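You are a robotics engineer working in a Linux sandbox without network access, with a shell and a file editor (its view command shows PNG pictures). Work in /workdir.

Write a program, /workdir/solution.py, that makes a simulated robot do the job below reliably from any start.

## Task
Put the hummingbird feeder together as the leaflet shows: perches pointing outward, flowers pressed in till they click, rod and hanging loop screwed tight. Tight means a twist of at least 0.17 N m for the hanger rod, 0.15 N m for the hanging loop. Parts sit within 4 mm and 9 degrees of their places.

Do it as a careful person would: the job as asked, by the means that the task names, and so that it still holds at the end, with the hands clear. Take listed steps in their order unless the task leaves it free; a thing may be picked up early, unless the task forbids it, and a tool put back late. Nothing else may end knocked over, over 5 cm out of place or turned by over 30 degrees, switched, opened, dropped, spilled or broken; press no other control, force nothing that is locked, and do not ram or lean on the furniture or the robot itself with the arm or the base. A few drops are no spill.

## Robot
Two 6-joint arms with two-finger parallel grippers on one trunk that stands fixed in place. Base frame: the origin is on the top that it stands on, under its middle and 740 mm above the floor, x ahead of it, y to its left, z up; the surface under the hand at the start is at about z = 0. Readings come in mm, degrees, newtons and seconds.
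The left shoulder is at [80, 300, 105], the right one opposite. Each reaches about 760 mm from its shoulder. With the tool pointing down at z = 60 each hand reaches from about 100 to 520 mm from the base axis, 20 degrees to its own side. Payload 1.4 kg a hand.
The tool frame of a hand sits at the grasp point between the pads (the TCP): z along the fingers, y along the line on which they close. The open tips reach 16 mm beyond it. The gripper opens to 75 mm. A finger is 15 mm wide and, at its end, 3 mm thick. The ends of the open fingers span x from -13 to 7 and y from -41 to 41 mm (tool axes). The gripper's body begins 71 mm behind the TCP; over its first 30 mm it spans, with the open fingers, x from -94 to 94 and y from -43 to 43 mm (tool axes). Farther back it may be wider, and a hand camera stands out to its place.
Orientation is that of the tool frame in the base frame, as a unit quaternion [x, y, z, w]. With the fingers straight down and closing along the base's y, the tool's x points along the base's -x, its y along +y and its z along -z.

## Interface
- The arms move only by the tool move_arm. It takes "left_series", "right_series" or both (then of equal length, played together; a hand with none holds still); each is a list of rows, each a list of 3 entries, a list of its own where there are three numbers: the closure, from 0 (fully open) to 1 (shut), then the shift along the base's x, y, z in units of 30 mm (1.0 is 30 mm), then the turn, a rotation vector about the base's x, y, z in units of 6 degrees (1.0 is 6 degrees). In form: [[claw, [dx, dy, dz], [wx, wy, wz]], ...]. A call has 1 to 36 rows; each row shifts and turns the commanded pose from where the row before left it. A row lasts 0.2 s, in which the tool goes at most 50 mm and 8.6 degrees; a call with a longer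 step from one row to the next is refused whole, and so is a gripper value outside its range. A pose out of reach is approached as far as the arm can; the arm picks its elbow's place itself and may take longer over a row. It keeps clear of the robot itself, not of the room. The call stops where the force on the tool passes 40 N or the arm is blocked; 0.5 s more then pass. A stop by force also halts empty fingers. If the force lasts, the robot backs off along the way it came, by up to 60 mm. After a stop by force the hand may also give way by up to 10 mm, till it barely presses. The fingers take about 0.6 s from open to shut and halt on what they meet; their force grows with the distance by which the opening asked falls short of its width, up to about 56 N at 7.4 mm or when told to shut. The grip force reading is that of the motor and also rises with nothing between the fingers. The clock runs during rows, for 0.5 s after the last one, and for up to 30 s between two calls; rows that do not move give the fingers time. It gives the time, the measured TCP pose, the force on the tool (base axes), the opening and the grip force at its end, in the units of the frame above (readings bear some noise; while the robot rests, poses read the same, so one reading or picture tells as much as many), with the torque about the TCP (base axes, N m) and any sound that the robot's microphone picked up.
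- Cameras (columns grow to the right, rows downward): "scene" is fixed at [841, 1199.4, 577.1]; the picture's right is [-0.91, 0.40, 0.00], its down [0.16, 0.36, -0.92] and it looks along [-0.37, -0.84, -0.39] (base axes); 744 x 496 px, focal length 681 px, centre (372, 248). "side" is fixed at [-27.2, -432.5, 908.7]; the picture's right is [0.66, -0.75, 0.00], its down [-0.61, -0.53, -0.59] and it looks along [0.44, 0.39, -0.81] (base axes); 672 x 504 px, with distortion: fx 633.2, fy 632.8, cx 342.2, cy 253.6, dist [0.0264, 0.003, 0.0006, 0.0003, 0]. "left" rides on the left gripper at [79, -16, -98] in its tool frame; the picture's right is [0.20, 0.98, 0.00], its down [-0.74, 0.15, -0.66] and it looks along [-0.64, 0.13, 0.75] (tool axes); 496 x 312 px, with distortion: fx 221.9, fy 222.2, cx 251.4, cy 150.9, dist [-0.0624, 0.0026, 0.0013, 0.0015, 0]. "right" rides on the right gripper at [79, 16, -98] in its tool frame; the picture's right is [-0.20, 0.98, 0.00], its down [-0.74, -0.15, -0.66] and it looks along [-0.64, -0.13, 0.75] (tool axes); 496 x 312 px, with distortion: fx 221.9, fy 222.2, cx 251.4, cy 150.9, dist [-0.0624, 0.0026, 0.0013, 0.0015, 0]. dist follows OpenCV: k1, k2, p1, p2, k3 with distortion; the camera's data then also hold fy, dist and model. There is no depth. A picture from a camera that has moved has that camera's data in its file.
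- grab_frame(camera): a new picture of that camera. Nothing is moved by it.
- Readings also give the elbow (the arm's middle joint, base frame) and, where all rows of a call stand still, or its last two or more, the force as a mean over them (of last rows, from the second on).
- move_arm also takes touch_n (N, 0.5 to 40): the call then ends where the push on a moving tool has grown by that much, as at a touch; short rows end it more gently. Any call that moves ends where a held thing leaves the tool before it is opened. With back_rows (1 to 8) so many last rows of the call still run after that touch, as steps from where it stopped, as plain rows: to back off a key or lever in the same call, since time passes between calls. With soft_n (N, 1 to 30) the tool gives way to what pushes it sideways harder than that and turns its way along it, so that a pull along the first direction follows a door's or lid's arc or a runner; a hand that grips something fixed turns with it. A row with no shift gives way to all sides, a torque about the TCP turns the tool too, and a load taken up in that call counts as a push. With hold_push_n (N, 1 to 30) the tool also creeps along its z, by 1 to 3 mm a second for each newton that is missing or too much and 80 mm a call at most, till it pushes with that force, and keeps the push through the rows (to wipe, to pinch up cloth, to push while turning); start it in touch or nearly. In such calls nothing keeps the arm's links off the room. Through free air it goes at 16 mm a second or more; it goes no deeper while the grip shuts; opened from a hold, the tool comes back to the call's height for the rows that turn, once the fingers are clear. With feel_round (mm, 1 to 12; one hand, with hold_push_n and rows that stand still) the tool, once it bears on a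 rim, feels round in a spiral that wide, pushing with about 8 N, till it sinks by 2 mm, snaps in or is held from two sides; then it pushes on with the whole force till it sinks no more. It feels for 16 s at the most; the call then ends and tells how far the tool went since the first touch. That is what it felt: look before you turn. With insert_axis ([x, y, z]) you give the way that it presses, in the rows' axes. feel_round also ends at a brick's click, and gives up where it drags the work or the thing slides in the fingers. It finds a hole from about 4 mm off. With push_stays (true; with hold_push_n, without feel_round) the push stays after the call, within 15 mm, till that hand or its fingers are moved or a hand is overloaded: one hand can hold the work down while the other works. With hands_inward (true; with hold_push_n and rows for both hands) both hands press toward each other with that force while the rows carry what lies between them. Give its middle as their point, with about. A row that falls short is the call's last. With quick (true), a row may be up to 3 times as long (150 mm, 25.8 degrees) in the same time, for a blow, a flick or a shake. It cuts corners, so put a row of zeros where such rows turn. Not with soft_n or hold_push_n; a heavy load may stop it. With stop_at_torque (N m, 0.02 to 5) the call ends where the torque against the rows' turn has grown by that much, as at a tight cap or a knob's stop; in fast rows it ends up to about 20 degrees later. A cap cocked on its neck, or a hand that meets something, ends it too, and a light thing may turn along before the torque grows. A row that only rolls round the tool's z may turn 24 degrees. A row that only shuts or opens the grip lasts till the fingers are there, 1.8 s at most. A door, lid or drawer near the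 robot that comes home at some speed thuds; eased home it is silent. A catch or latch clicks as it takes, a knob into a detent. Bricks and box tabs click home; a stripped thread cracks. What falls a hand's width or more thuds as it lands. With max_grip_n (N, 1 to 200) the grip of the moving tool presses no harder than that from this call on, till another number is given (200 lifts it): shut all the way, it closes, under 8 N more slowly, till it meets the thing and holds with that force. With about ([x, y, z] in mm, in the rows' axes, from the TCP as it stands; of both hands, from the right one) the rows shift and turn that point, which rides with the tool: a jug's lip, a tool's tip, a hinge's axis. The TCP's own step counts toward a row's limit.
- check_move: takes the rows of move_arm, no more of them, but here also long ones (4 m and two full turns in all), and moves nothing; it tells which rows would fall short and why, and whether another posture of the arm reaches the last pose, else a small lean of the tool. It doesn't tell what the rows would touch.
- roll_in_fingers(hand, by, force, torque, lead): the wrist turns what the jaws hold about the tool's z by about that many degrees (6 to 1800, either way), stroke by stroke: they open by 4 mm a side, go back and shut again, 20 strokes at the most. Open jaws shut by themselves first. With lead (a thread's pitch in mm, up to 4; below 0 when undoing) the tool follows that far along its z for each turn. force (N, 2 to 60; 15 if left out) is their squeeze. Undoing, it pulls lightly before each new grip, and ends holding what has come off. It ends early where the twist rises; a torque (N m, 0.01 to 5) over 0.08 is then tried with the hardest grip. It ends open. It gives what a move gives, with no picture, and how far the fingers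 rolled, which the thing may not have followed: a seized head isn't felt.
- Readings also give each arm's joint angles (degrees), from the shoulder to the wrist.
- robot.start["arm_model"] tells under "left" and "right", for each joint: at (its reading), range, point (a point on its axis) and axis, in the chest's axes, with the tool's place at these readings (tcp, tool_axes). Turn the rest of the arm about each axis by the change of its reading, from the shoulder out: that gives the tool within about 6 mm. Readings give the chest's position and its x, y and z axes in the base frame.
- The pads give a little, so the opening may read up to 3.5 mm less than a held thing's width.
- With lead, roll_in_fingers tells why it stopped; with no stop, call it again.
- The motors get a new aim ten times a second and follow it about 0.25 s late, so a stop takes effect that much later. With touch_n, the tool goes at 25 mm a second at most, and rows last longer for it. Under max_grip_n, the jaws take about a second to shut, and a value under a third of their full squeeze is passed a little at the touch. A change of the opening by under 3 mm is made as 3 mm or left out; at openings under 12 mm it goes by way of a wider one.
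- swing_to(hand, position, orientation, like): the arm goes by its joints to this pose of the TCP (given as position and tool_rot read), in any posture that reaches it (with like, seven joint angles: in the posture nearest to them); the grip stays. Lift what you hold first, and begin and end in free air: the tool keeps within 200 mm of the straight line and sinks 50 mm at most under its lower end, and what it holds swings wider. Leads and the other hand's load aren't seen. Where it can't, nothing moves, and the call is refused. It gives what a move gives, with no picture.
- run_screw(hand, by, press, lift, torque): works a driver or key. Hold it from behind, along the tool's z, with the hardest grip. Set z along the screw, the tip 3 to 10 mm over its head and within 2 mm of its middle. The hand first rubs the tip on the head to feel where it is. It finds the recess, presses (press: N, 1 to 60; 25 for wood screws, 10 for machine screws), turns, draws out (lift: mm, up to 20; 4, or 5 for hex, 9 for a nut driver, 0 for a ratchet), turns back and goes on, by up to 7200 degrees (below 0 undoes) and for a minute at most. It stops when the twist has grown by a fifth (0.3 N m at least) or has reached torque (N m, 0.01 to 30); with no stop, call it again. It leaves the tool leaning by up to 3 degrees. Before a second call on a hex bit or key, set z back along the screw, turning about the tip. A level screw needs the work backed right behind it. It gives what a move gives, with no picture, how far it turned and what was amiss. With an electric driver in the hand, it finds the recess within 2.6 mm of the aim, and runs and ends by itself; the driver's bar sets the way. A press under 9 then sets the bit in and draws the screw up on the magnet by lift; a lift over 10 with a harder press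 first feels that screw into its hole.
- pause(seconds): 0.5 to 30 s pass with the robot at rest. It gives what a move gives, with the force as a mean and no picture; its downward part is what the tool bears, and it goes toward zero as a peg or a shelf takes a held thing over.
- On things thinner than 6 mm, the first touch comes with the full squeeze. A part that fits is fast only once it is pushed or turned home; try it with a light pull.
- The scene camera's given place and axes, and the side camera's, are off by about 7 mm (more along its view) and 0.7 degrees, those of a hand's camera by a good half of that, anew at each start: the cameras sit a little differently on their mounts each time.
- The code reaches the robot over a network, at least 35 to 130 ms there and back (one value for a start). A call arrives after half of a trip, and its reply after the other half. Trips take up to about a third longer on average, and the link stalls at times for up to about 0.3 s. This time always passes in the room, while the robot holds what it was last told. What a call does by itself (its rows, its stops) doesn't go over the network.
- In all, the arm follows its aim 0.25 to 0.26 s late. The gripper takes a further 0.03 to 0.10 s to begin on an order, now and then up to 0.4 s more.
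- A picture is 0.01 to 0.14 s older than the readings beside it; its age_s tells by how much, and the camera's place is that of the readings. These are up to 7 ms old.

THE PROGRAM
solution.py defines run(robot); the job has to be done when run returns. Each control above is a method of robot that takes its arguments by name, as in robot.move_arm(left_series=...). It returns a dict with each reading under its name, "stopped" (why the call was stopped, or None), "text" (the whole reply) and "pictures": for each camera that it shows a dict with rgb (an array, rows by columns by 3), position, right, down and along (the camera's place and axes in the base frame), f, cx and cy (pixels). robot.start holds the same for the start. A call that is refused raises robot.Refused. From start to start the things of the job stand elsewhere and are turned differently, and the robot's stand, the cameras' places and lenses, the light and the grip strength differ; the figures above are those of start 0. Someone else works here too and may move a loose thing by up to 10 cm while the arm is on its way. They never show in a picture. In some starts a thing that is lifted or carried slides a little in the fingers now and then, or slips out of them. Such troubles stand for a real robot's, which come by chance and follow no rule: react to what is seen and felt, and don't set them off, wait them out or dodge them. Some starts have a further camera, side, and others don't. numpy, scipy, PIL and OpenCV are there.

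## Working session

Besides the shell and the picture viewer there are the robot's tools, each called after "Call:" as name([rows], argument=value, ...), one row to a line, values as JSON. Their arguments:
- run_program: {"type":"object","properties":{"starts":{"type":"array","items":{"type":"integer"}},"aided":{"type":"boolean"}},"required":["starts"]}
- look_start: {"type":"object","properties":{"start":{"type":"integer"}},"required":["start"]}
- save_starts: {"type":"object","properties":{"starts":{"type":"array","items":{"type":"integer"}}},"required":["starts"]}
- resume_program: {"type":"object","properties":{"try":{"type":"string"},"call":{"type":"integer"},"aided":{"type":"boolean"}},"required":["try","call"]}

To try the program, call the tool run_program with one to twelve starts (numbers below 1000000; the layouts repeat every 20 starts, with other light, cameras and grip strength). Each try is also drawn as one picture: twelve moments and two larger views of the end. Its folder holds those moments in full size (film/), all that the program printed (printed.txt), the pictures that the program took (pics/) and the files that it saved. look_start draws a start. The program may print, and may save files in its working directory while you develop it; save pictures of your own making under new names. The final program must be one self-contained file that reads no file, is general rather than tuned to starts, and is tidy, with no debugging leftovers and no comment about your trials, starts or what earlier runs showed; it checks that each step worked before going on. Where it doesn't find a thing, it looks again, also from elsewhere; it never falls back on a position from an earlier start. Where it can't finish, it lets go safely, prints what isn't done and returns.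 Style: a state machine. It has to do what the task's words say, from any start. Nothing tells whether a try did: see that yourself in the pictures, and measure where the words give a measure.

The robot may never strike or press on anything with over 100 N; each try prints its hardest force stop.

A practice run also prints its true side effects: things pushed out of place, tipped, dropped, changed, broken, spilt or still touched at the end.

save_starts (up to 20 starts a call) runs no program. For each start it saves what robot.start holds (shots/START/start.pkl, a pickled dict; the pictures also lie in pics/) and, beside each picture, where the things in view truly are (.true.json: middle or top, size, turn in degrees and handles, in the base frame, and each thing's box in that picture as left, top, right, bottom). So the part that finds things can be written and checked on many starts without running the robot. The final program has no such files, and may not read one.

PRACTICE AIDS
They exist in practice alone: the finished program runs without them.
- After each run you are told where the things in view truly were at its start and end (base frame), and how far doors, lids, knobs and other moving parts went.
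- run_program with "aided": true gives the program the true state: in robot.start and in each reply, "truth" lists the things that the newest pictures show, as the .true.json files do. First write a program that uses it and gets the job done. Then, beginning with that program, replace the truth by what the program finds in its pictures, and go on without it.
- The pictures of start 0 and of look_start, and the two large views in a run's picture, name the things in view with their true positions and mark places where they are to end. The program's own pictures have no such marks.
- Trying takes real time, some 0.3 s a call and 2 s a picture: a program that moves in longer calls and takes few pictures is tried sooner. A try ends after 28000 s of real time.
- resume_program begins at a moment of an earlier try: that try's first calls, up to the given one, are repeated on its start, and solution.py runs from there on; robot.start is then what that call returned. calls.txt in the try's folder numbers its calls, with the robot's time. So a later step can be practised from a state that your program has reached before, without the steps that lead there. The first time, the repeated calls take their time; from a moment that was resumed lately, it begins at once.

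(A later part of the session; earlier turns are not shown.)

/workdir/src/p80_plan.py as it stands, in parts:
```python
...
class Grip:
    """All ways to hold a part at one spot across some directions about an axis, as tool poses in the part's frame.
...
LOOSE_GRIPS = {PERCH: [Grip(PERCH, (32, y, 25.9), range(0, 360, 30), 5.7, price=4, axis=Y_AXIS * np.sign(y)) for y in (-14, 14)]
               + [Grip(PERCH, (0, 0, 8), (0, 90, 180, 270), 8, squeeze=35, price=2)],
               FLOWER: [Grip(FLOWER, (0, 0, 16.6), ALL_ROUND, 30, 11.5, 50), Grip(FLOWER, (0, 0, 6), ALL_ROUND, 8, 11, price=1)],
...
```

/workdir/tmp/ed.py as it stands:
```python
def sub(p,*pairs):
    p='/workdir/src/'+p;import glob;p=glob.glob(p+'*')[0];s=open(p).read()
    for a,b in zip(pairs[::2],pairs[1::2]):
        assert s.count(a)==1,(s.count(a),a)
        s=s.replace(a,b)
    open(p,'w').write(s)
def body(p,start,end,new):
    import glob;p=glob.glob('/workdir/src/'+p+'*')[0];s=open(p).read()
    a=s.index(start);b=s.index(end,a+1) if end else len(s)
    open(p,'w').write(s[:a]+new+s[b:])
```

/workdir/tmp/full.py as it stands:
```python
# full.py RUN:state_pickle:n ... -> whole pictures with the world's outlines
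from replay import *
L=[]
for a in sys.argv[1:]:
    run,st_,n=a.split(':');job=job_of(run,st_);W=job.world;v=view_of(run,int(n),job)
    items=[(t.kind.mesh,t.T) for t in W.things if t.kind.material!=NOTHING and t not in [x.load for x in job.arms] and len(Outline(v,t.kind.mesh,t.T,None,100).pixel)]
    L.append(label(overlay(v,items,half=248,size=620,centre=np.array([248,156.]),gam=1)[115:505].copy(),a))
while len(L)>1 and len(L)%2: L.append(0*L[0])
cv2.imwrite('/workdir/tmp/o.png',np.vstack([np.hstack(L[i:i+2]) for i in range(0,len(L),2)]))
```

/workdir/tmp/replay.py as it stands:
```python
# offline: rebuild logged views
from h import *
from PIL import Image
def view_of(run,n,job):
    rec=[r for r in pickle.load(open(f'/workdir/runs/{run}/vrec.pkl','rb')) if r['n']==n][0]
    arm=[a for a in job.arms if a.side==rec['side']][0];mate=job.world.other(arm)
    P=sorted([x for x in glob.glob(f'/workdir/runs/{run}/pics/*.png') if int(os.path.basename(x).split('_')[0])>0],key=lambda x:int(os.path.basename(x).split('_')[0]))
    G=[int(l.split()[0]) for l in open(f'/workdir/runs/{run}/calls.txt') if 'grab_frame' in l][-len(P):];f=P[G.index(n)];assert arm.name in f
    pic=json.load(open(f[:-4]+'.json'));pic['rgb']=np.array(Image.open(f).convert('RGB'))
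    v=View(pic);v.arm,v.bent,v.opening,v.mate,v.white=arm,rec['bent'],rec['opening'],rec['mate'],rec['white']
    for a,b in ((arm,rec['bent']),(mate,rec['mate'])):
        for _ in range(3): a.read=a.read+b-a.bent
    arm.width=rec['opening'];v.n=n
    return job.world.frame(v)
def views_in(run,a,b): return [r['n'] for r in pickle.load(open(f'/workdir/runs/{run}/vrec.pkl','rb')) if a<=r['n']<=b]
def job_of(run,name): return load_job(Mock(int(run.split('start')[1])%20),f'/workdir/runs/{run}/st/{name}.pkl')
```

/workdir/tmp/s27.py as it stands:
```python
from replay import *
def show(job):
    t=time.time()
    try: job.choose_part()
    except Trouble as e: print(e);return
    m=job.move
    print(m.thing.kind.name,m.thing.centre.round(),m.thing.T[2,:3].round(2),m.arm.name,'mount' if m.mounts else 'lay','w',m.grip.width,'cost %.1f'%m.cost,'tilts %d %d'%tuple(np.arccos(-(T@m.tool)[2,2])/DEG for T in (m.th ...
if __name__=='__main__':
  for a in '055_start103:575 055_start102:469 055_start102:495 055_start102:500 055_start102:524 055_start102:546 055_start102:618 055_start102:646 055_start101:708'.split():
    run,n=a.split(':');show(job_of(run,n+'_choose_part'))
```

View /workdir/tmp/o.png

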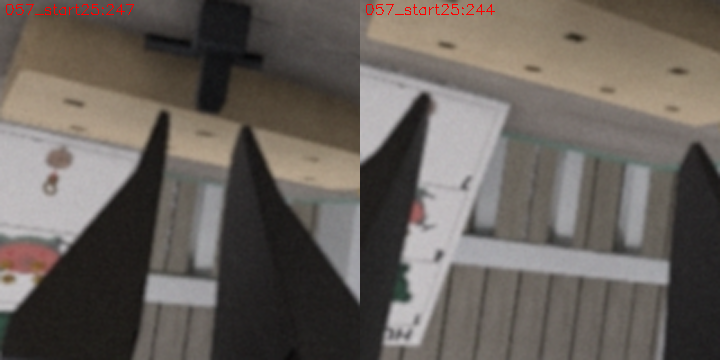

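```bash
cd /workdir; cat src/p15_parts.py; sed -n 1,75p src/p50_world.py
```

```text
# ---------------------------------------------------------------- the parts (mm, each standing on z = 0)
SOCKET_R, SOCKET_Z, PORT_R, RIM_Z = 86.1, 25.9, 50.1, 34.1


def make_basin():
    bowl = lathe([(56, 0), (64, 7.4), (71.1, 29), (71.1, RIM_Z), (63.3, RIM_Z), (63.5, 7.8)], GREEN, 40)
    socket = [rect(SOCKET_R - 4.3, SOCKET_R + 4.3, -4.3, 4.3, z) for z in (SOCKET_Z, 10)]
    lug = loft([rect(64, 94.7, -8.85, 8.85, z) for z in (8, SOCKET_Z)] + socket, GREEN)
    return bowl + fourfold(lug) + box(-7, 7, -7, 7, 2, 51.6, GREEN) + lathe([(2.85, 50), (2.85, 66.5), (2, 67.3)], BRASS, 12)


def make_cover():
    rings = [circle(74.5, 0, 40), circle(74.5, 5.7, 40), circle(16.8, 5.7, 40), circle(16.8, 19.4, 40), square(14.7, 19.4, 40), square(14.7, 0, 40)]
    return loft(rings, RED, True) + fourfold(lathe([(4.8, 5.2), (4.8, 5.73)], HOLE, 12).at(shift(PORT_R)))


def make_flower():
    a = np.arange(40) * 9 * DEG
    off = wrap(a, 72 * DEG)
    r = 8.26 * np.cos(off) + np.sqrt(8.0 ** 2 - (8.26 * np.sin(off)) ** 2)
    petals = loft([np.c_[r * np.cos(a), r * np.sin(a), 0 * a + z] for z in (11.9, 20.3)], YELLOW)
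    return petals + lathe([(2.8, 0), (4, 3.5), (4, 13)], YELLOW, 12) + lathe([(5.7, 19), (5.7, 20.7)], ORANGE, 12)


def make_perch():
    peg = loft([rect(-s, s, -s, s, z) for s, z in ((2.7, 0), (4.0, 3.2), (4.0, 18))], BLACK)
    arm = lathe([(2.85, 0), (2.85, 32)], BLACK, 10).at(pose(ry(np.pi / 2), (0, 0, 25.9)))
    bar = lathe([(2.85, -21), (2.85, 21)], BLACK, 10).at(pose(rx(np.pi / 2), (32, 0, 25.9)))
    return peg + box(-6.55, 6.55, -6.65, 6.65, 17.3, 30.5, BLACK) + arm + bar


def make_moat():
    return lathe([(22.7, 0), (24.7, 1.8), (24.7, 19.6), (21.7, 19.6), (21.9, 3.5), (7.1, 3.5), (7.1, 19.5), (3.1, 19.5), (3.1, 0)], COPPER, 28, True)


def make_rod():
    return lathe([(12.1, 0), (12.1, 14.4), (3.75, 20.8), (3.75, 71.6), (8.85, 71.6), (8.85, 74.7), (2.75, 74.7), (2.75, 106.2)], BRASS, 16)


def make_loop():
    a = np.arange(8) * np.pi / 4
    ring = lathe(list(zip(13.65 + 2.55 * np.cos(a), 2.55 * np.sin(a))), BRASS, 16, True).at(pose(rx(np.pi / 2), (0, 0, 32.4)))
    return lathe([(3.1, 10), (3.1, 0), (9.85, 0), (9.85, 13.6), (3.4, 19.8)], BRASS, 16) + ring


# ---------------------------------------------------------------- things and the room they take
def block(x0, x1, y0, y1, z0, z1, T=np.eye(4)):
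    low, high = np.array([x0, y0, z0], float), np.array([x1, y1, z1], float)
    return inv(T @ shift(*(low + high) / 2)), (high - low) / 2, 0.0, np.inf


def drum(r, z0, z1, T=np.eye(4), wall=np.inf):
    return block(-r, r, -r, r, z0, z1, T)[:2] + (r, wall)


def distance_to(solids, points):
    """Signed distance from points to the nearest of some blocks and drums."""
    nearest = np.full(len(points), np.inf)
    for frame, half, rounding, wall in solids:
        x, y, z = (np.abs(apply(frame, points)) - half + (rounding, rounding, 0)).T
        flat = np.hypot(np.maximum(x, 0), np.maximum(y, 0)) + np.minimum(np.maximum(x, y), 0) - rounding
        flat = np.maximum(flat, -flat - wall)
        nearest = np.minimum(nearest, np.hypot(np.maximum(flat, 0), np.maximum(z, 0)) + np.minimum(np.maximum(flat, z), 0))
    return nearest


class Kind:
    """A sort of thing: its mesh for the cameras and its solids for keeping clear of it."""

    def __init__(self, name, mesh, solids, repeat=0, rests=(), handy=1, steady=20):
        self.name, self.mesh, self.solids, self.material = name, mesh, solids, mesh.material[0]
        self.repeat = repeat   # degrees about its axis after which it looks the same; 0 if it is round
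        self.rests = [unit(up) for up in rests]   # what points up in the ways it lies by itself; the handiest first
        self.handy = handy     # from how many of those it can be mounted
        self.steady = steady   # degrees by which it may be tipped out of those and still fall back
        self.centre = (mesh.V.min(0) + mesh.V.max(0)) / 2
        self.size = np.linalg.norm(mesh.V - self.centre, axis=1).max()
        ends = mesh.V[mesh.edges()[0]]
        points = np.vstack([ends[:, 0] + t * (ends[:, 1] - ends[:, 0]) for t in (0, 0.25, 0.5, 0.75)])
        points = points[np.unique(np.round(points / (self.size / 3.5)), axis=0, return_index=True)[1]]
        self.balls = np.c_[points, np.full(len(points), 2.0)]

    def ups(self, rests):
        """Some rests with their look-alikes."""
        return np.array([rz(turn * DEG) @ up for up in rests for turn in range(0, 360 if up[2] < 0.999 else 1, self.repeat or 60)])


QUARTERS = [pose(rz(k * np.pi / 2)) for k in range(4)]
BASIN = Kind("basin", make_basin(), [drum(71.1, 0, RIM_Z, wall=8), drum(64, 0, 7.8), block(-7, 7, -7, 7, 0, 51.6), drum(3, 0, 67.3)]
             + [block(64, 94.7, -9, 9, 8, SOCKET_Z, T) for T in QUARTERS], 90, [UP])
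COVER = Kind("cover", make_cover(), [drum(74.5, 0, 5.7), drum(16.8, 0, 19.4)], 90, [UP, -UP])
FLOWER = Kind("flower", make_flower(), [drum(4, 0, 12), drum(15.5, 11.9, 20.5)], 72, [UP, -UP, (0.67, 0, 0.74)], steady=6)
PERCH = Kind("perch", make_perch(), [block(-4, 4, -4, 4, 0, 17), block(-6.6, 6.6, -6.6, 6.6, 17.3, 30.5), block(0, 32, -2.9, 2.9, 23, 28.8),
                                     block(29.1, 34.9, -21, 21, 23, 28.8)], 360, [(-0.61, 0, 0.79), (0.36, 0.93, 0), (0.36, -0.93, 0), (0.09, 0, -1)])
MOAT = Kind("moat", make_moat(), [drum(24.7, 0, 19.6)], 0, [UP, -UP])
ROD = Kind("rod", make_rod(), [drum(12.1, 0, 17), drum(3.8, 0, 72), drum(8.9, 71.6, 74.7), drum(2.8, 0, 106.2)], 0, [UP, (1, 0, -0.05)], steady=10)
LOOP = Kind("loop", make_loop(), [drum(9.9, 0, 17), drum(16.2, -2.6, 2.6, pose(rx(np.pi / 2), (0, 0, 32.4)), 5.1)], 180, [UP, (0.1, 0.97, -0.2)], 2)
TRAY = Kind("tray", box(-58, 58, -115, 115, 0, 22, WOOD), [block(-58, 58, -115, 115, 0, 22)])
BOARD = Kind("board", box(-25, 25, -85, 85, 0, 12, WOOD), [block(-25, 25, -85, 85, 0, 12)] + [drum(2.5, 0, 21, shift(y=y)) for y in (-60, 60)])
LEAFLET = Kind("leaflet", loft([rect(0, 5, -210, 210, 0), rect(186, 191, -210, 210, 265)], PAPER),
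               [block(-4, 150, -214, 214, 0, 335, pose(ry(35 * DEG)))])

# Room that the arms keep out of until the things that may stand in it have been found.
UNSEEN_PARTS = Kind("low parts", box(0, 900, -800, 800, 0, 45, NOTHING), [block(0, 900, -800, 800, 0, 45)])
UNSEEN_ROD = Kind("rod", box(260, 900, -800, 800, 0, 130, NOTHING), [block(260, 900, -800, 800, 0, 130)])
UNSEEN_LEAFLET = Kind("leaflet", box(485, 900, -800, 800, 0, 280, NOTHING), [block(0, 300, -800, 800, 0, 340, pose(ry(35 * DEG), (485, 0, 0)))])


class Thing:
    """Something on the table. Once it is mounted, place is its pose in the basin's frame; tight tells that it is fast there."""

    def __init__(self, kind, T):
        self.kind, self.T, self.place, self.tight = kind, T, None, False

    @property
    def centre(self):
        return apply(self.T, self.kind.centre)


TRUNK = [drum(62, 0, 70), drum(44, 0, 900)]
```

```bash
cd /workdir/tmp; python - <<'E'
from ed import *
sub('p80',"[Grip(PERCH, (0, 0, 8), (0, 90, 180, 270), 8, squeeze=35, price=2)]","[Grip(PERCH, (0, 0, 5), (0, 90, 180, 270), 8, 11, 35, price=2)]")
E
cat > s32.py <<'E'
from s27 import *
for a in ['057_start25:218','057_start45:','057_start65:']:
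    run,n=a.split(':')
    if not n:
        L=[l for l in open(f'/workdir/runs/{run}/log.txt')]
        k=[i for i,l in enumerate(L) if 'did not close' in l][0]
        n=[l.split()[2] for l in L[:k] if l.startswith('choose_part')][-1]
    print(run,n);show(job_of(run,n+'_choose_part'))
E
python s32.py; python brief.py 057_start20 | cut -c1-400
```

```text
057_start25 218
perch [303. 228.  15.] [ 0.  0. -1.] left lay w 8 cost 38.6 tilts 45 56 to [251. 267.  38.] [-0.98  0.02  0.19] 1s
057_start45 179
perch [304. 228.  15.] [ 0.  0. -1.] left lay w 8 cost 38.5 tilts 45 56 to [251. 267.  38.] [-0.98  0.02  0.19] 1s
057_start65 167
perch [303. 229.  15.] [ 0. -0. -1.] left lay w 8 cost 38.7 tilts 45 56 to [251. 267.  38.] [-0.98  0.02  0.19] 1s
== 057_start20

70 basin l lay w14 c5.9 t22/22:
91 perch l mount w13.3 c3.2 t22/15: Lhh[11.3] p3=1.6
119 perch l lay w13.3 c5.0 t14/14: S
144 perch r mount w13.3 c2.1 t21/15: Lhh[9.7] p3=2.8
171 perch l lay w13.3 c7.1 t29/29: S
199 perch l mount w13.3 c2.1 t21/15: Lh[8.4] p3=1.3
223 perch l lay w13.3 c11.2 t36/28: S
250 perch r mount w13.3 c2.3 t14/22: Lhh[16.0]h[11.7] p3=1.1
283 cover r mount w33.5 c1.0 t7/7: Lh[9.4] p3=2.0
305 flower l mount w30 c1.3 t7/7: Lh[3.4] p3=1.7 <snap> p9=0.7
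332 flower r mount w30 c1.4 t7/7: Lh[2.9] p3=1.6 p9=1.3 p16=1.3h <snap> P10
366 flower l mount w30 c1.8 t7/7: Lh[3.8] p3=2.2 p9=2.1 <snap> p16=1.4
392 flower l lay w8 c51.1 t37/55: S
418 flower r lay w30 c33.4 t23/22: !!(the flower is not as it was seen @422) R S
439 flower r lay w30 c13.1 t42/49:
444 flower r mount w30 c11.3 t48/44: !!(the flower is not as it was seen @444) R S
461 flower r mount w30 c11.1 t49/44: !!(the flower is not as it was seen @466) R S
484 flower r mount w30 c10.7 t47/44: !!(the flower is not as it was seen @490) R S
509 flower r lay w30 c36.7 t5/39:
514 flower r lay w30 c38.5 t16/44: !!(the flower is not as it was seen @517) R S
534 flower r lay w30 c37.5 t6/39:
539 flower r lay w30 c38.3 t16/44: S
566 flower r mount w30 c2.4 t18/22: Lh[3.5] p3=2.7 p9=2.7 p16=2.8h <snap>
601 rod r mount w5.5 c1.9 t22/22: Lh[7.8]h[1.4] p3=0.5 Tsssssssssssssssssssssss| 180:-0.04 176:0.04 171:0.29 165:0.38 160:0.48 {rod-basin 340 loop-rod 210 basin -55}
762 moat r mount w49.4 c2.2 t9/22: L LWh[25.3] p3=0.3
794 loop r lay w19.7 c16.9 t19/20:
798 loop r lay w19.7 c17.3 t16/19: S
823 loop l mount w19.7 c8.6 t43/59: LWh[0.5] p3=0.6 Tsssssss| -38:-0.07 -42:0.03 -47:0.26 -53:0.30 -59:0.35 -65:0.40 -71:0.42 -76:0.46 {rod-basin 327 loop-rod 12 basin -55} I end call 916 t 2087 cpu 92 wall 2379 mem 484
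```

```bash
cd /workdir; awk '/^choose_part call 392/,/^line_up call 57/' runs/057_start20/log.txt | grep -v "grip\|press\|line err" | cut -c1-200; cat src/p70_find.py
```

```text
choose_part call 392 t 863
  plan flower [274. 311.  10.] [-0.  0. -1.] left lay w 8 cost 51.1 tilts 37 55 to [256. 118.  18.]
approach call 392 t 863
    fit flower v[395] s 1.00 seen 120 d [-0.5 -0.   0.3  1.8 -0.3  0.2]
grasp call 395 t 875
    fit flower v[398, 395] s 0.98 seen 246 d [-0.4 -0.4  1.2 -0.5  0.5 -0.5]
   nod to 14.7 at 17.6 F [-1.2  0.6  2.6] 
    fit flower v[403] s 0.94 seen 160 d [ 0.8  3.7  2.   1.2 -0.6 -0.8]
lay_down call 403 t 887
    fit flower v[405] s 0.97 seen 157 d [ 0.6 -2.  -0.8 -0.6 -0.1  0.5]
   nod to 0.0 at 0.6 F [-1.1  0.2  0.2] 
  truth [258.0, 109.0, 15.0] 15.0 90 mine [258.3 106.8  16.1] 
stand_back call 409 t 905
search call 412 t 914
take_stock call 418 t 926
  stock [] leads []
choose_part call 418 t 926
  plan flower [257. 108.  14.] [-0.78  0.63  0.01] right lay w 30 cost 33.4 tilts 23 22 to [ 342. -268.    5.]
approach call 418 t 926
    fit flower v[422] s 0.85 seen 192 d [ 0.4  1.3 -1.   0.9  8.5 -1.3]
grasp call 422 t 942
    fit flower v[425, 422] s 0.39 seen 426 d [-0.4 -0.3 -0.2  0.1  1.1  0.4]
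  TROUBLE the flower is not as it was seen
recover call 425 t 946
stand_back call 430 t 954
search call 433 t 964
take_stock call 439 t 977
  stock [] leads []
choose_part call 439 t 977
  plan flower [275.  44.  15.] [-0.92  0.39 -0.  ] right lay w 30 cost 13.1 tilts 42 49 to [ 340. -261.    9.]
approach call 439 t 977
    fit flower v[444] s 0.62 seen 235 d [ 0.2 -0.9  0.2  0.6 -0.8  2.9]
choose_part call 444 t 995
  plan flower [275.  43.  15.] [-0.91  0.41 -0.  ] right mount w 30 cost 11.3 tilts 48 44 to [197. -89.  31.]
approach call 444 t 995
    fit flower v[447] s 0.38 seen 232 d [ 0.1  1.5  0.3  0.6 -0.4 -1.4]
  TROUBLE the flower is not as it was seen
recover call 447 t 998
stand_back call 451 t 1002
search call 455 t 1017
take_stock call 461 t 1028
  stock [] leads []
choose_part call 461 t 1028
  plan flower [275.  44.  15.] [-0.91  0.41 -0.02] right mount w 30 cost 11.1 tilts 49 44 to [197. -89.  31.]
approach call 461 t 1028
    fit flower v[466] s 0.58 seen 242 d [-0.6  0.8  0.4 -0.5  0.5  1.3]
grasp call 466 t 1045
    fit flower v[469, 466] s 0.29 seen 495 d [-1.6  3.  -1.1 -1.5 -1.   0.4]
  TROUBLE the flower is not as it was seen
recover call 469 t 1048
stand_back call 474 t 1056
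search call 478 t 1067
take_stock call 484 t 1082
  stock [] leads []
choose_part call 484 t 1082
  plan flower [276.  43.  15.] [-0.92  0.4   0.03] right mount w 30 cost 10.7 tilts 47 44 to [197. -89.  31.]
approach call 484 t 1082
    fit flower v[490] s 0.63 seen 230 d [-0.7  0.4  0.2  1.9  0.9  0.4]
grasp call 490 t 1104
    fit flower v[493, 490] s 0.12 seen 439 d [ 1.5 -3.5 -1.7 -2.4  3.3  5.7]
  TROUBLE the flower is not as it was seen
recover call 493 t 1107
stand_back call 498 t 1115
search call 502 t 1127
take_stock call 509 t 1146
  stock [] leads []
choose_part call 509 t 1146
  plan flower [266.  38.  16.] [-0.36  0.93  0.01] right lay w 30 cost 36.7 tilts 5 39 to [ 318. -340.    6.]
approach call 509 t 1146
    fit flower v[514] s 0.77 seen 165 d [-0.1 -0.5 -0.1  0.9  0.7 -0. ]
choose_part call 514 t 1166
  plan flower [265.  37.  16.] [-0.36  0.93 -0.01] right lay w 30 cost 38.5 tilts 16 44 to [ 316. -357.   10.]
approach call 514 t 1166
    fit flower v[517] s 0.74 seen 147 d [ 0.8  0.1 -0.6 -0.5 -0.5 -0.6]
grasp call 517 t 1172
    fit flower v[520, 517] s 0.47 seen 315 d [-0.8  0.5 -0.8 -0.3  0.4  2.5]
  TROUBLE the flower is not as it was seen
recover call 520 t 1176
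stand_back call 525 t 1184
search call 528 t 1195
take_stock call 534 t 1206
  stock [] leads []
choose_part call 534 t 1206
  plan flower [266.  38.  16.] [-0.36  0.93 -0.02] right lay w 30 cost 37.5 tilts 6 39 to [ 318. -340.    6.]
approach call 534 t 1206
    fit flower v[539] s 0.77 seen 166 d [ 0.6  0.2  0.   0.3 -0.8 -0.2]
choose_part call 539 t 1224
  plan flower [266.  37.  16.] [-0.35  0.94 -0.02] right lay w 30 cost 38.3 tilts 16 44 to [ 316. -357.   10.]
approach call 539 t 1224
    fit flower v[542] s 0.78 seen 145 d [ 0.7 -0.4  0.4 -0.4 -0.5  0.6]
grasp call 542 t 1230
    fit flower v[545, 542] s 0.59 seen 319 d [-0.5 -0.2 -1.1 -0.5 -0.2  0.7]
   nod to 16.3 at 44.7 F [-3.7  0.6 12.3] 
    fit flower v[550] s 0.76 seen 169 d [ 0.1 -0.2  0.9  1.6 -2.8 -3.2]
lay_down call 550 t 1242
    fit flower v[553] s 0.80 seen 171 d [-0.1  0.1 -0.6 -1.4 -1.  -0.2]
   nod to 0.0 at 1.6 F [-1.6  0.2  3.3] 
  truth [320.0, -354.0, 10.0] -163.0 41 mine [ 319.9 -346.1   15.7] 
stand_back call 557 t 1266
search call 560 t 1275
take_stock call 566 t 1286
  stock [] leads []
choose_part call 566 t 1286
  plan flower [ 320. -353.    9.] [-0.44 -0.48  0.76] right mount w 30 cost 2.4 tilts 18 22 to [197. -89.  31.]
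approach call 566 t 1286
    fit flower v[569] s 0.84 seen 160 d [-0.6  0.2  0.3 -1.3  2.  -2.6]
grasp call 569 t 1294
    fit flower v[572, 569] s 0.88 seen 358 d [ 0.5  0.2  0.2 -0.4 -0.5  0.5]
    fit flower v[576] s 0.84 seen 176 d [1.1 0.5 1.3 0.5 0.5 0.2]
line_up call 576 t 1304
# ---------------------------------------------------------------- finding things
SPACING = 4.0
TABLE = np.stack(np.meshgrid(np.arange(40, 720, SPACING), np.arange(-720, 720, SPACING), indexing="ij"), -1)


def on_table(z, cells=TABLE):
    return np.concatenate([cells, np.full(cells.shape[:-1] + (1,), float(z))], -1)


def agreement(views, images, points):
    """What the views, on average, show at some points; low where hardly any of them sees the point."""
    total, weight = np.zeros(points.shape[:-1]), 0.15
    for view, image in zip(views, images):
        P = apply(inv(view.T), points.reshape(-1, 3))
        distance = np.linalg.norm(P, axis=1)
        pixels = view.pixels(P).reshape(points.shape[:-1] + (2,))
        seen = ((P[:, 2] > 0.55 * distance) * np.minimum(350 / distance, 1) ** 2).reshape(total.shape)
        seen = seen * view.inside(pixels) * sample(view.clear, pixels)
        total, weight = total + seen * sample(image, pixels), weight + seen
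    return total / weight


def around(spot, radius):
    return np.linalg.norm(TABLE - spot[:2], axis=-1) < radius


def peaks(level, apart, least, most=12):
    """The cells of a map of the table that stand out, the highest first."""
    level, found = level.copy(), []
    while len(found) < most and level.max() > least:
        cell = np.unravel_index(level.argmax(), level.shape)
        found.append(cell)
        level[around(TABLE[cell], apart)] = 0
    return found


def smooth(image, sigma):
    return cv2.GaussianBlur(image, (0, 0), sigma)


def credit(found):
    return found.score * min(found.seen / 250, 1)


def sight_basin(view, mesh, T, turns=(0,)):
    """The basin, with what is on it, as one view has it, when the view's own pose may be some degrees off."""
    if not view.inside(view.project(apply(T, BASIN.centre)), 25)[0]:
        return Fit(T)
    T = best_shift(view, mesh, T, 42)
    return max((fit([view], mesh, T @ pose(rz(turn * DEG)), spread(25, 8), reach=16, most=400) for turn in turns), key=credit)


def levelled(T):
    return pose(rz(heading(T[:3, 0])), (*T[:2, 3], 0))


def find_basin(views, mesh, facing=0.0):
    """The pose of the basin, turned by at most an eighth from a heading; None if it isn't seen."""
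    colour = RED if RED in mesh.material else GREEN
    level = smooth(agreement(views, [view.chance(colour) for view in views], on_table(30)), 30 / SPACING)
    for cell in peaks(level, 120, 0.15, 4):
        T = pose(rz(facing), (*TABLE[cell], 0))
        found = max([Fit(T)] + [sight_basin(view, mesh, T, range(-45, 45, 15)) for view in best_views(views, apply(T, BASIN.centre), 3)], key=credit)
        if credit(found) > 0.6:
            return levelled(found.T)
    return None


def edge_probes(start, end, inward):
    """Points (x, y, z, weight) along both sides of an edge; those on the thing count for it, the others against."""
    line = np.linspace(start, end, int(norm(np.subtract(end, start)) / 12) + 1)
    return np.vstack([np.c_[line + k * np.array(inward), np.full(len(line), np.sign(k))] for k in (-14, -6, 6, 14)])


def rim_probes(kind):
    x, y, z = kind.mesh.V.max(0)
    return np.vstack([edge_probes((s * x, -y, z), (s * x, y, z), (-s, 0, 0)) for s in (1, -1)]
                     + [edge_probes((-x, s * y, z), (x, s * y, z), (0, -s, 0)) for s in (1, -1)])


FURNISHINGS = [(TRAY, rim_probes(TRAY), range(-90, 90, 3)), (BOARD, rim_probes(BOARD), range(-90, 90, 3)),
               (LEAFLET, np.vstack([edge_probes((0, -210, 2), (0, 210, 2), (1, 0, 0))]
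                                   + [edge_probes((0.7 * z - 12, s * 210, z), (0.7 * z + 12, s * 210, z), (0, -s, 0))
                                      for s in (1, -1) for z in (20, 45, 70)]), range(-45, 45, 2))]


def find_furnishing(views, kind, probes, turns):
    """Slides the probes of a large thing over the table; returns the best pose and how well it suits."""
    images = [view.news(kind.material) for view in views]
    levels = {z: agreement(views, images, on_table(z)) for z in set(probes[:, 2])}
    best, half = (0.0, None), int(kind.size / SPACING) + 6
    for turn in turns:
        cells = np.round((probes[:, :3] @ rz(turn * DEG).T)[:, :2] / SPACING).astype(int) + half
        score = 0
        for z, level in levels.items():
            kernel, rows = np.zeros((2 * half + 1,) * 2), probes[:, 2] == z
            np.add.at(kernel, tuple(cells[rows].T), probes[rows, 3])
            score = score + cv2.filter2D(level, -1, kernel * 2 / len(probes), borderType=cv2.BORDER_CONSTANT)
        if score.max() > best[0]:
            best = score.max(), pose(rz(turn * DEG), (*TABLE[np.unravel_index(score.argmax(), score.shape)], 0))
    return best


def spread_directions(count):
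    k = np.arange(count)
    return (spins(2, k * 2.39996) @ spins(1, np.arccos(1 - 2 * k / k[-1])))[:, :3, 2]


def attitudes(kind):
    """Groups of ways in which a part may be turned: any way at all, and then round each of its rests."""
    turns, tilts = spins(2, np.arange(0, 360, 18) * DEG), np.array([pose(align(UP, axis)) for axis in spread_directions(150)])
    return [(tilts[:, None] @ turns[:kind.repeat // 18 if kind.repeat > 90 else 1]).reshape(-1, 4, 4)] + [
        turns[:20 if abs(up[2]) < 0.9999 or kind.repeat > 90 else 1] @ pose(align(up, UP)) for up in kind.rests]


def surface_points(mesh, count):
    """Points spread evenly over a mesh, a little way under its surface."""
    random = np.random.default_rng(0)
    corners = mesh.V[mesh.F]
    area = np.linalg.norm(np.cross(corners[:, 1] - corners[:, 0], corners[:, 2] - corners[:, 0]), axis=1)
    faces = random.choice(len(area), 20 * count, p=area / area.sum())
    points = (random.dirichlet(np.ones(3), len(faces))[:, :, None] * corners[faces]).sum(1) - mesh.N[faces]
    chosen, away = [], np.full(len(points), np.inf)
    while len(chosen) < count:
        chosen.append(points[away.argmax()])
        away = np.minimum(away, np.linalg.norm(points - chosen[-1], axis=1))
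    return np.array(chosen)


def best_views(views, point, count):
    """Some good views of a point, from different directions."""
    worth, sight = np.array([view.worth(point) for view in views]), unit([view.T[:3, 3] - point for view in views])
    chosen = []
    while len(chosen) < count and worth.max() > 0.1:
        k = int(worth.argmax())
        chosen.append(views[k])
        worth *= 1 - 0.5 * np.exp(-(1 - sight @ sight[k]) / 0.05)
        worth[k] = 0
    return chosen


def coverage(views, gains, mesh):
    """The area (square mm) of its own colour that a mesh covers, less that of other colours, as the views have it."""
    middle = mesh.V.mean(0)
    return np.mean([cv2.sumElems(gain * view.silhouette(mesh))[0] * (apply(inv(view.T), middle)[2] / view.focal[0]) ** 2
                    for view, gain in zip(views, gains)])


def likely_poses(views, kind, spot):
    """For each group of attitudes, poses near a spot in which a part lies within what the views show of its colour."""
    voxel, slack = kind.size / 12, 7
    side, height = np.arange(-13 - slack, 14 + slack) * voxel, np.arange(26 + int(40 / voxel) + 1) * voxel
    grid = np.stack(np.meshgrid(spot[0] + side, spot[1] + side, height, indexing="ij"), -1)
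    volume = agreement(views, [smooth(view.news(kind.material), 0.8) for view in views], grid.reshape(len(side), -1, 3))
    volume, strides = volume.astype(np.float32).ravel(), np.array([len(side) * len(height), len(height), 1])
    groups = attitudes(kind)
    poses = np.vstack(groups)
    poses[:, :2, 3] = -(poses[:, :2, :3] @ kind.centre)
    poses[:, 2, 3] = -(poses[:, 2, :3] @ kind.mesh.V.T).min(1)
    points = surface_points(kind.mesh, 40) @ poses[:, :3, :3].transpose(0, 2, 1) + poses[:, None, :3, 3]
    cells = np.round(points / voxel + (13 + slack, 13 + slack, 0)).astype(int) @ strides
    steps = np.array(list(itertools.product(range(-slack, slack + 1), range(-slack, slack + 1), {round(z / voxel) for z in (0, 6, 12, 22, 40)})))
    scores = np.array([volume[cells + step @ strides].mean(1) - 0.04 * (step[2] > 0) for step in steps])
    poses[:, :3, 3] += steps[scores.argmax(0)] * voxel + (*spot[:2], 0)
    ends = np.cumsum([len(group) for group in groups])
    return [group[np.argsort(-score)[:100]] for group, score in zip(np.split(poses, ends[:-1]), np.split(scores.max(0), ends[:-1]))]


def distinct(kind, poses, count):
    """The first few of some poses that differ clearly in how the part lies."""
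    chosen = []
    for T in poses:
        if all((gap(T, other)[1] if kind.repeat > 90 else angle_between(T[:3, 2], other[:3, 2]) / DEG) > 28 for other in chosen):
            chosen.append(T)
        if len(chosen) == count:
            break
    return chosen


def other_turns(kind, T):
    """A pose with others about the part's axis, close enough together for its holes or petals to be matched."""
    half = kind.repeat // 2 if kind.repeat <= 90 else 0
    return [T @ pose(rz(turn * DEG)) for turn in range(-half, max(half, 1), min(18, int(460 / kind.size)))]


def upturned(kind, T):
    """Poses of a flat part the other way up: turned over about its middle, and about its widest section."""
    V = kind.mesh.V
    waist = np.average(V[:, 2], weights=(V[:, :2] ** 2).sum(1))
    others = [turned(T, rotation(np.pi * T[:3, 0]), apply(T, (0, 0, z))) for z in (kind.centre[2], waist) if kind.repeat <= 90]
    return [moved(other, -min(apply(other, V)[:, 2].min(), 0) * UP) for other in others]


def settled(kind, T):
    """A part that seems nearly upright, or nearly on the table, is taken to be quite so."""
    axis = T[:3, 2] * np.sign(T[2, 2])
    T = turned(T, align(axis, UP), apply(T, kind.centre)) if axis[2] > 0.98 else T
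    lowest = apply(T, kind.mesh.V)[:, 2].min()
    return moved(T, -lowest * UP) if lowest < 3.5 else T


def locate(views, kind, spot, others):
    """Fits a part near a spot on the table, however it lies."""
    views = best_views(views, np.r_[spot[:2], 12], 6)
    if len(views) < 2:
        return Fit(None)
    groups, views = likely_poses(views, kind, spot), views[:4]
    gains = [(view.chance(kind.material) - 0.4) / 0.6 * view.clear * (1 - view.known) for view in views]
    poses = [T for group in groups for T in distinct(kind, sorted(group, key=lambda T: -coverage(views, gains, kind.mesh.at(T))),
                                                      4 if group is groups[0] else 2)]
    fits = [fit(views, kind.mesh, T, spread(6, 12), others, reach=4, most=160) for T in poses]
    most = max([coverage(views, gains, kind.mesh.at(found.T)) for found in fits] + [1])

    def merit(found):
        mesh = kind.mesh.at(found.T)
        sunk, afloat = max(-mesh.V[:, 2].min() - 2, 0), max(mesh.V[:, 2].min() - 2, 0)
        rest = 0.1 * sunk + min(0.05 * afloat, 0.3 if others is None else 0.1) + 0.1 * (kind.repeat <= 90 and found.T[2, 2] < -0.5)
        return found.score + 2 * found.detail + coverage(views, gains, mesh) / most - rest

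    def best_of(found, ways_up):
        rivals = [fit(views, kind.mesh, T, spread(4, 10), others, reach=4, most=160) for way_up in ways_up for T in other_turns(kind, way_up)]
        return max([found] + rivals, key=merit)

    found = max(fits, key=merit)
    found = best_of(found, [found.T])
    found = best_of(found, upturned(kind, found.T))
    return found if coverage(views, gains, kind.mesh.at(found.T)) > 0 else Fit(None)


def colour_map(views, kind):
    """How much the views agree, at each cell of the table, on a small thing of a part's colour that is not yet accounted for."""
    images = [smooth(view.news(kind.material), 1.0) for view in views]
    level = np.max([agreement(views, images, on_table(z)) for z in (5, 16, 28, 42, 54)], 0) ** 2
    level = smooth(level, (32 if kind is COVER else 5) / SPACING) - smooth(level, 1.5 * kind.size / SPACING)
    return level * (distance_to(STAND, on_table(5).reshape(-1, 3)) > 2).reshape(level.shape)


def find_parts(world, views, kind, count, least):
    """Adds up to so many parts of a kind that fit with the least score; returns the spots that need a closer look."""
    level, within, doubtful = colour_map(views, kind), True, []
    while count and len(doubtful) < 4 and level.max() > 0.03:
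        spot = TABLE[np.unravel_index(level.argmax(), level.shape)]
        found = locate(views, kind, spot, world.meshes_near(spot, kind.size + 20))
        within = within & ~around(spot, 0.7 * kind.size)
        if found.score > least:
            world.add(kind, settled(kind, found.T), views)
            count -= 1
            level = colour_map(views, kind) if count else level
        else:
            doubtful.append((found.score + level.max(), spot))
        level = level * within
    return [spot for _, spot in sorted(doubtful, key=lambda pair: -pair[0])]


def better(found, rivals, margin=0.08):
    """A fit, unless one of some others is clearly better."""
    best = max(rivals, key=lambda rival: rival.score, default=found)
    return best if best.score > found.score + margin else found


def true_turn(views, kind, found, info, others):
    """Tries the cover at other turns, since only its small holes tell how it is turned."""
    turns = other_turns(kind, found.T) if kind is COVER and found.score < 0.9 else ()
    return better(found, [fit(views, kind.mesh, T, info, others, reach=4) for T in turns], 0.05)


def refit(views, thing, others):
    """Fits a part that should lie about where it did, nearly as high and as tilted."""
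    kind, tolerance = thing.kind, spread((8, 8, 1.2), (2.5, 2.5, 8))
    found = fit(views, kind.mesh, best_shift(views[0], kind.mesh, thing.T, 14, others), tolerance, others, prior=thing.T)
    return true_turn(views, kind, found, tolerance, others)


def fit_held(view, move, others=None):
    """Fits the thing in an arm's fingers; it may have slid, or swung round the line on which they close."""
    kind, grip, tool = move.thing.kind, move.grip, move.arm.pose
    prior = tool @ grip.squared(move.tool, move.arm.hold)
    tolerance, pivot = grip.play(prior, tool[:3, 1]), np.array(grip.spot, float)
    found = true_turn([view], kind, fit([view], kind.mesh, tool @ move.arm.hold, tolerance, others, prior=prior, centre=pivot), tolerance, others)
    for swings in ((0,), (-15, 15), (-35, 35)):
        guesses = [turned(prior, rotation(tool[:3, 1] * swing * DEG), apply(prior, pivot)) for swing in swings if found.score < 0.7]
        found = better(found, [fit([view], kind.mesh, best_shift(view, kind.mesh, T, 16, others), tolerance / 3, others, prior=T, centre=pivot)
                               for T in guesses])
    return found


def vagueness(view, point):
    """The covariance of a point that one view has placed: it tells directions far better than distances."""
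    sight = unit(point - view.T[:3, 3])
    return 0.35 ** 2 * np.eye(3) + 2.5 ** 2 * np.outer(sight, sight)


def origin_doubt(view, mesh, T, others):
    """The covariance that a fit in a view would leave for a mesh's origin."""
    outline = Outline(view, mesh, T, others, 80)
    outline.keep(outline.border())
    J = pixel_jacobian(view, T, outline, T[:3, 3])[1]
    return np.linalg.inv(spread(3, 3) + J.T @ J * outline.spacing / 12)[:3, :3]


def watching_posture(world, arm, seed):
    """A posture from which an arm's camera best sees what the other hand's camera leaves in doubt about its load."""
    holder = world.other(arm)
    T, mesh, view = holder.pose @ holder.hold, holder.load.kind.mesh, finger_shadow(arm)[0]
    view.T = holder.pose @ holder.mount
    own = np.linalg.inv(vagueness(view, T[:3, 3]))
    others = world.meshes_near(T[:3, 3], 80, [holder.load]) + gripper_mesh(holder.width).at(holder.pose)

    def doubt(q):
        view.T = arm.tools(q)[0] @ arm.mount
        theirs = vagueness(view, T[:3, 3]) + origin_doubt(view, mesh, T, others)
        return np.diag(np.linalg.inv(own + np.linalg.inv(theirs))) @ (1, 1, 0.2) + 0.001 * norm(T[:3, 3] - view.T[:3, 3])

    return min(vantages(world, arm, T[:3, 3], 170, 280, 5000, 30, 80, seed)[:80], key=doubt, default=None)
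```

```bash
cd /workdir/tmp; python full.py 057_start20:422_grasp:425 057_start20:444_approach:447 057_start20:466_grasp:469 057_start20:490_grasp:493 057_start20:517_grasp:520 057_start20:517_grasp:517
```

```text
(no output)
```

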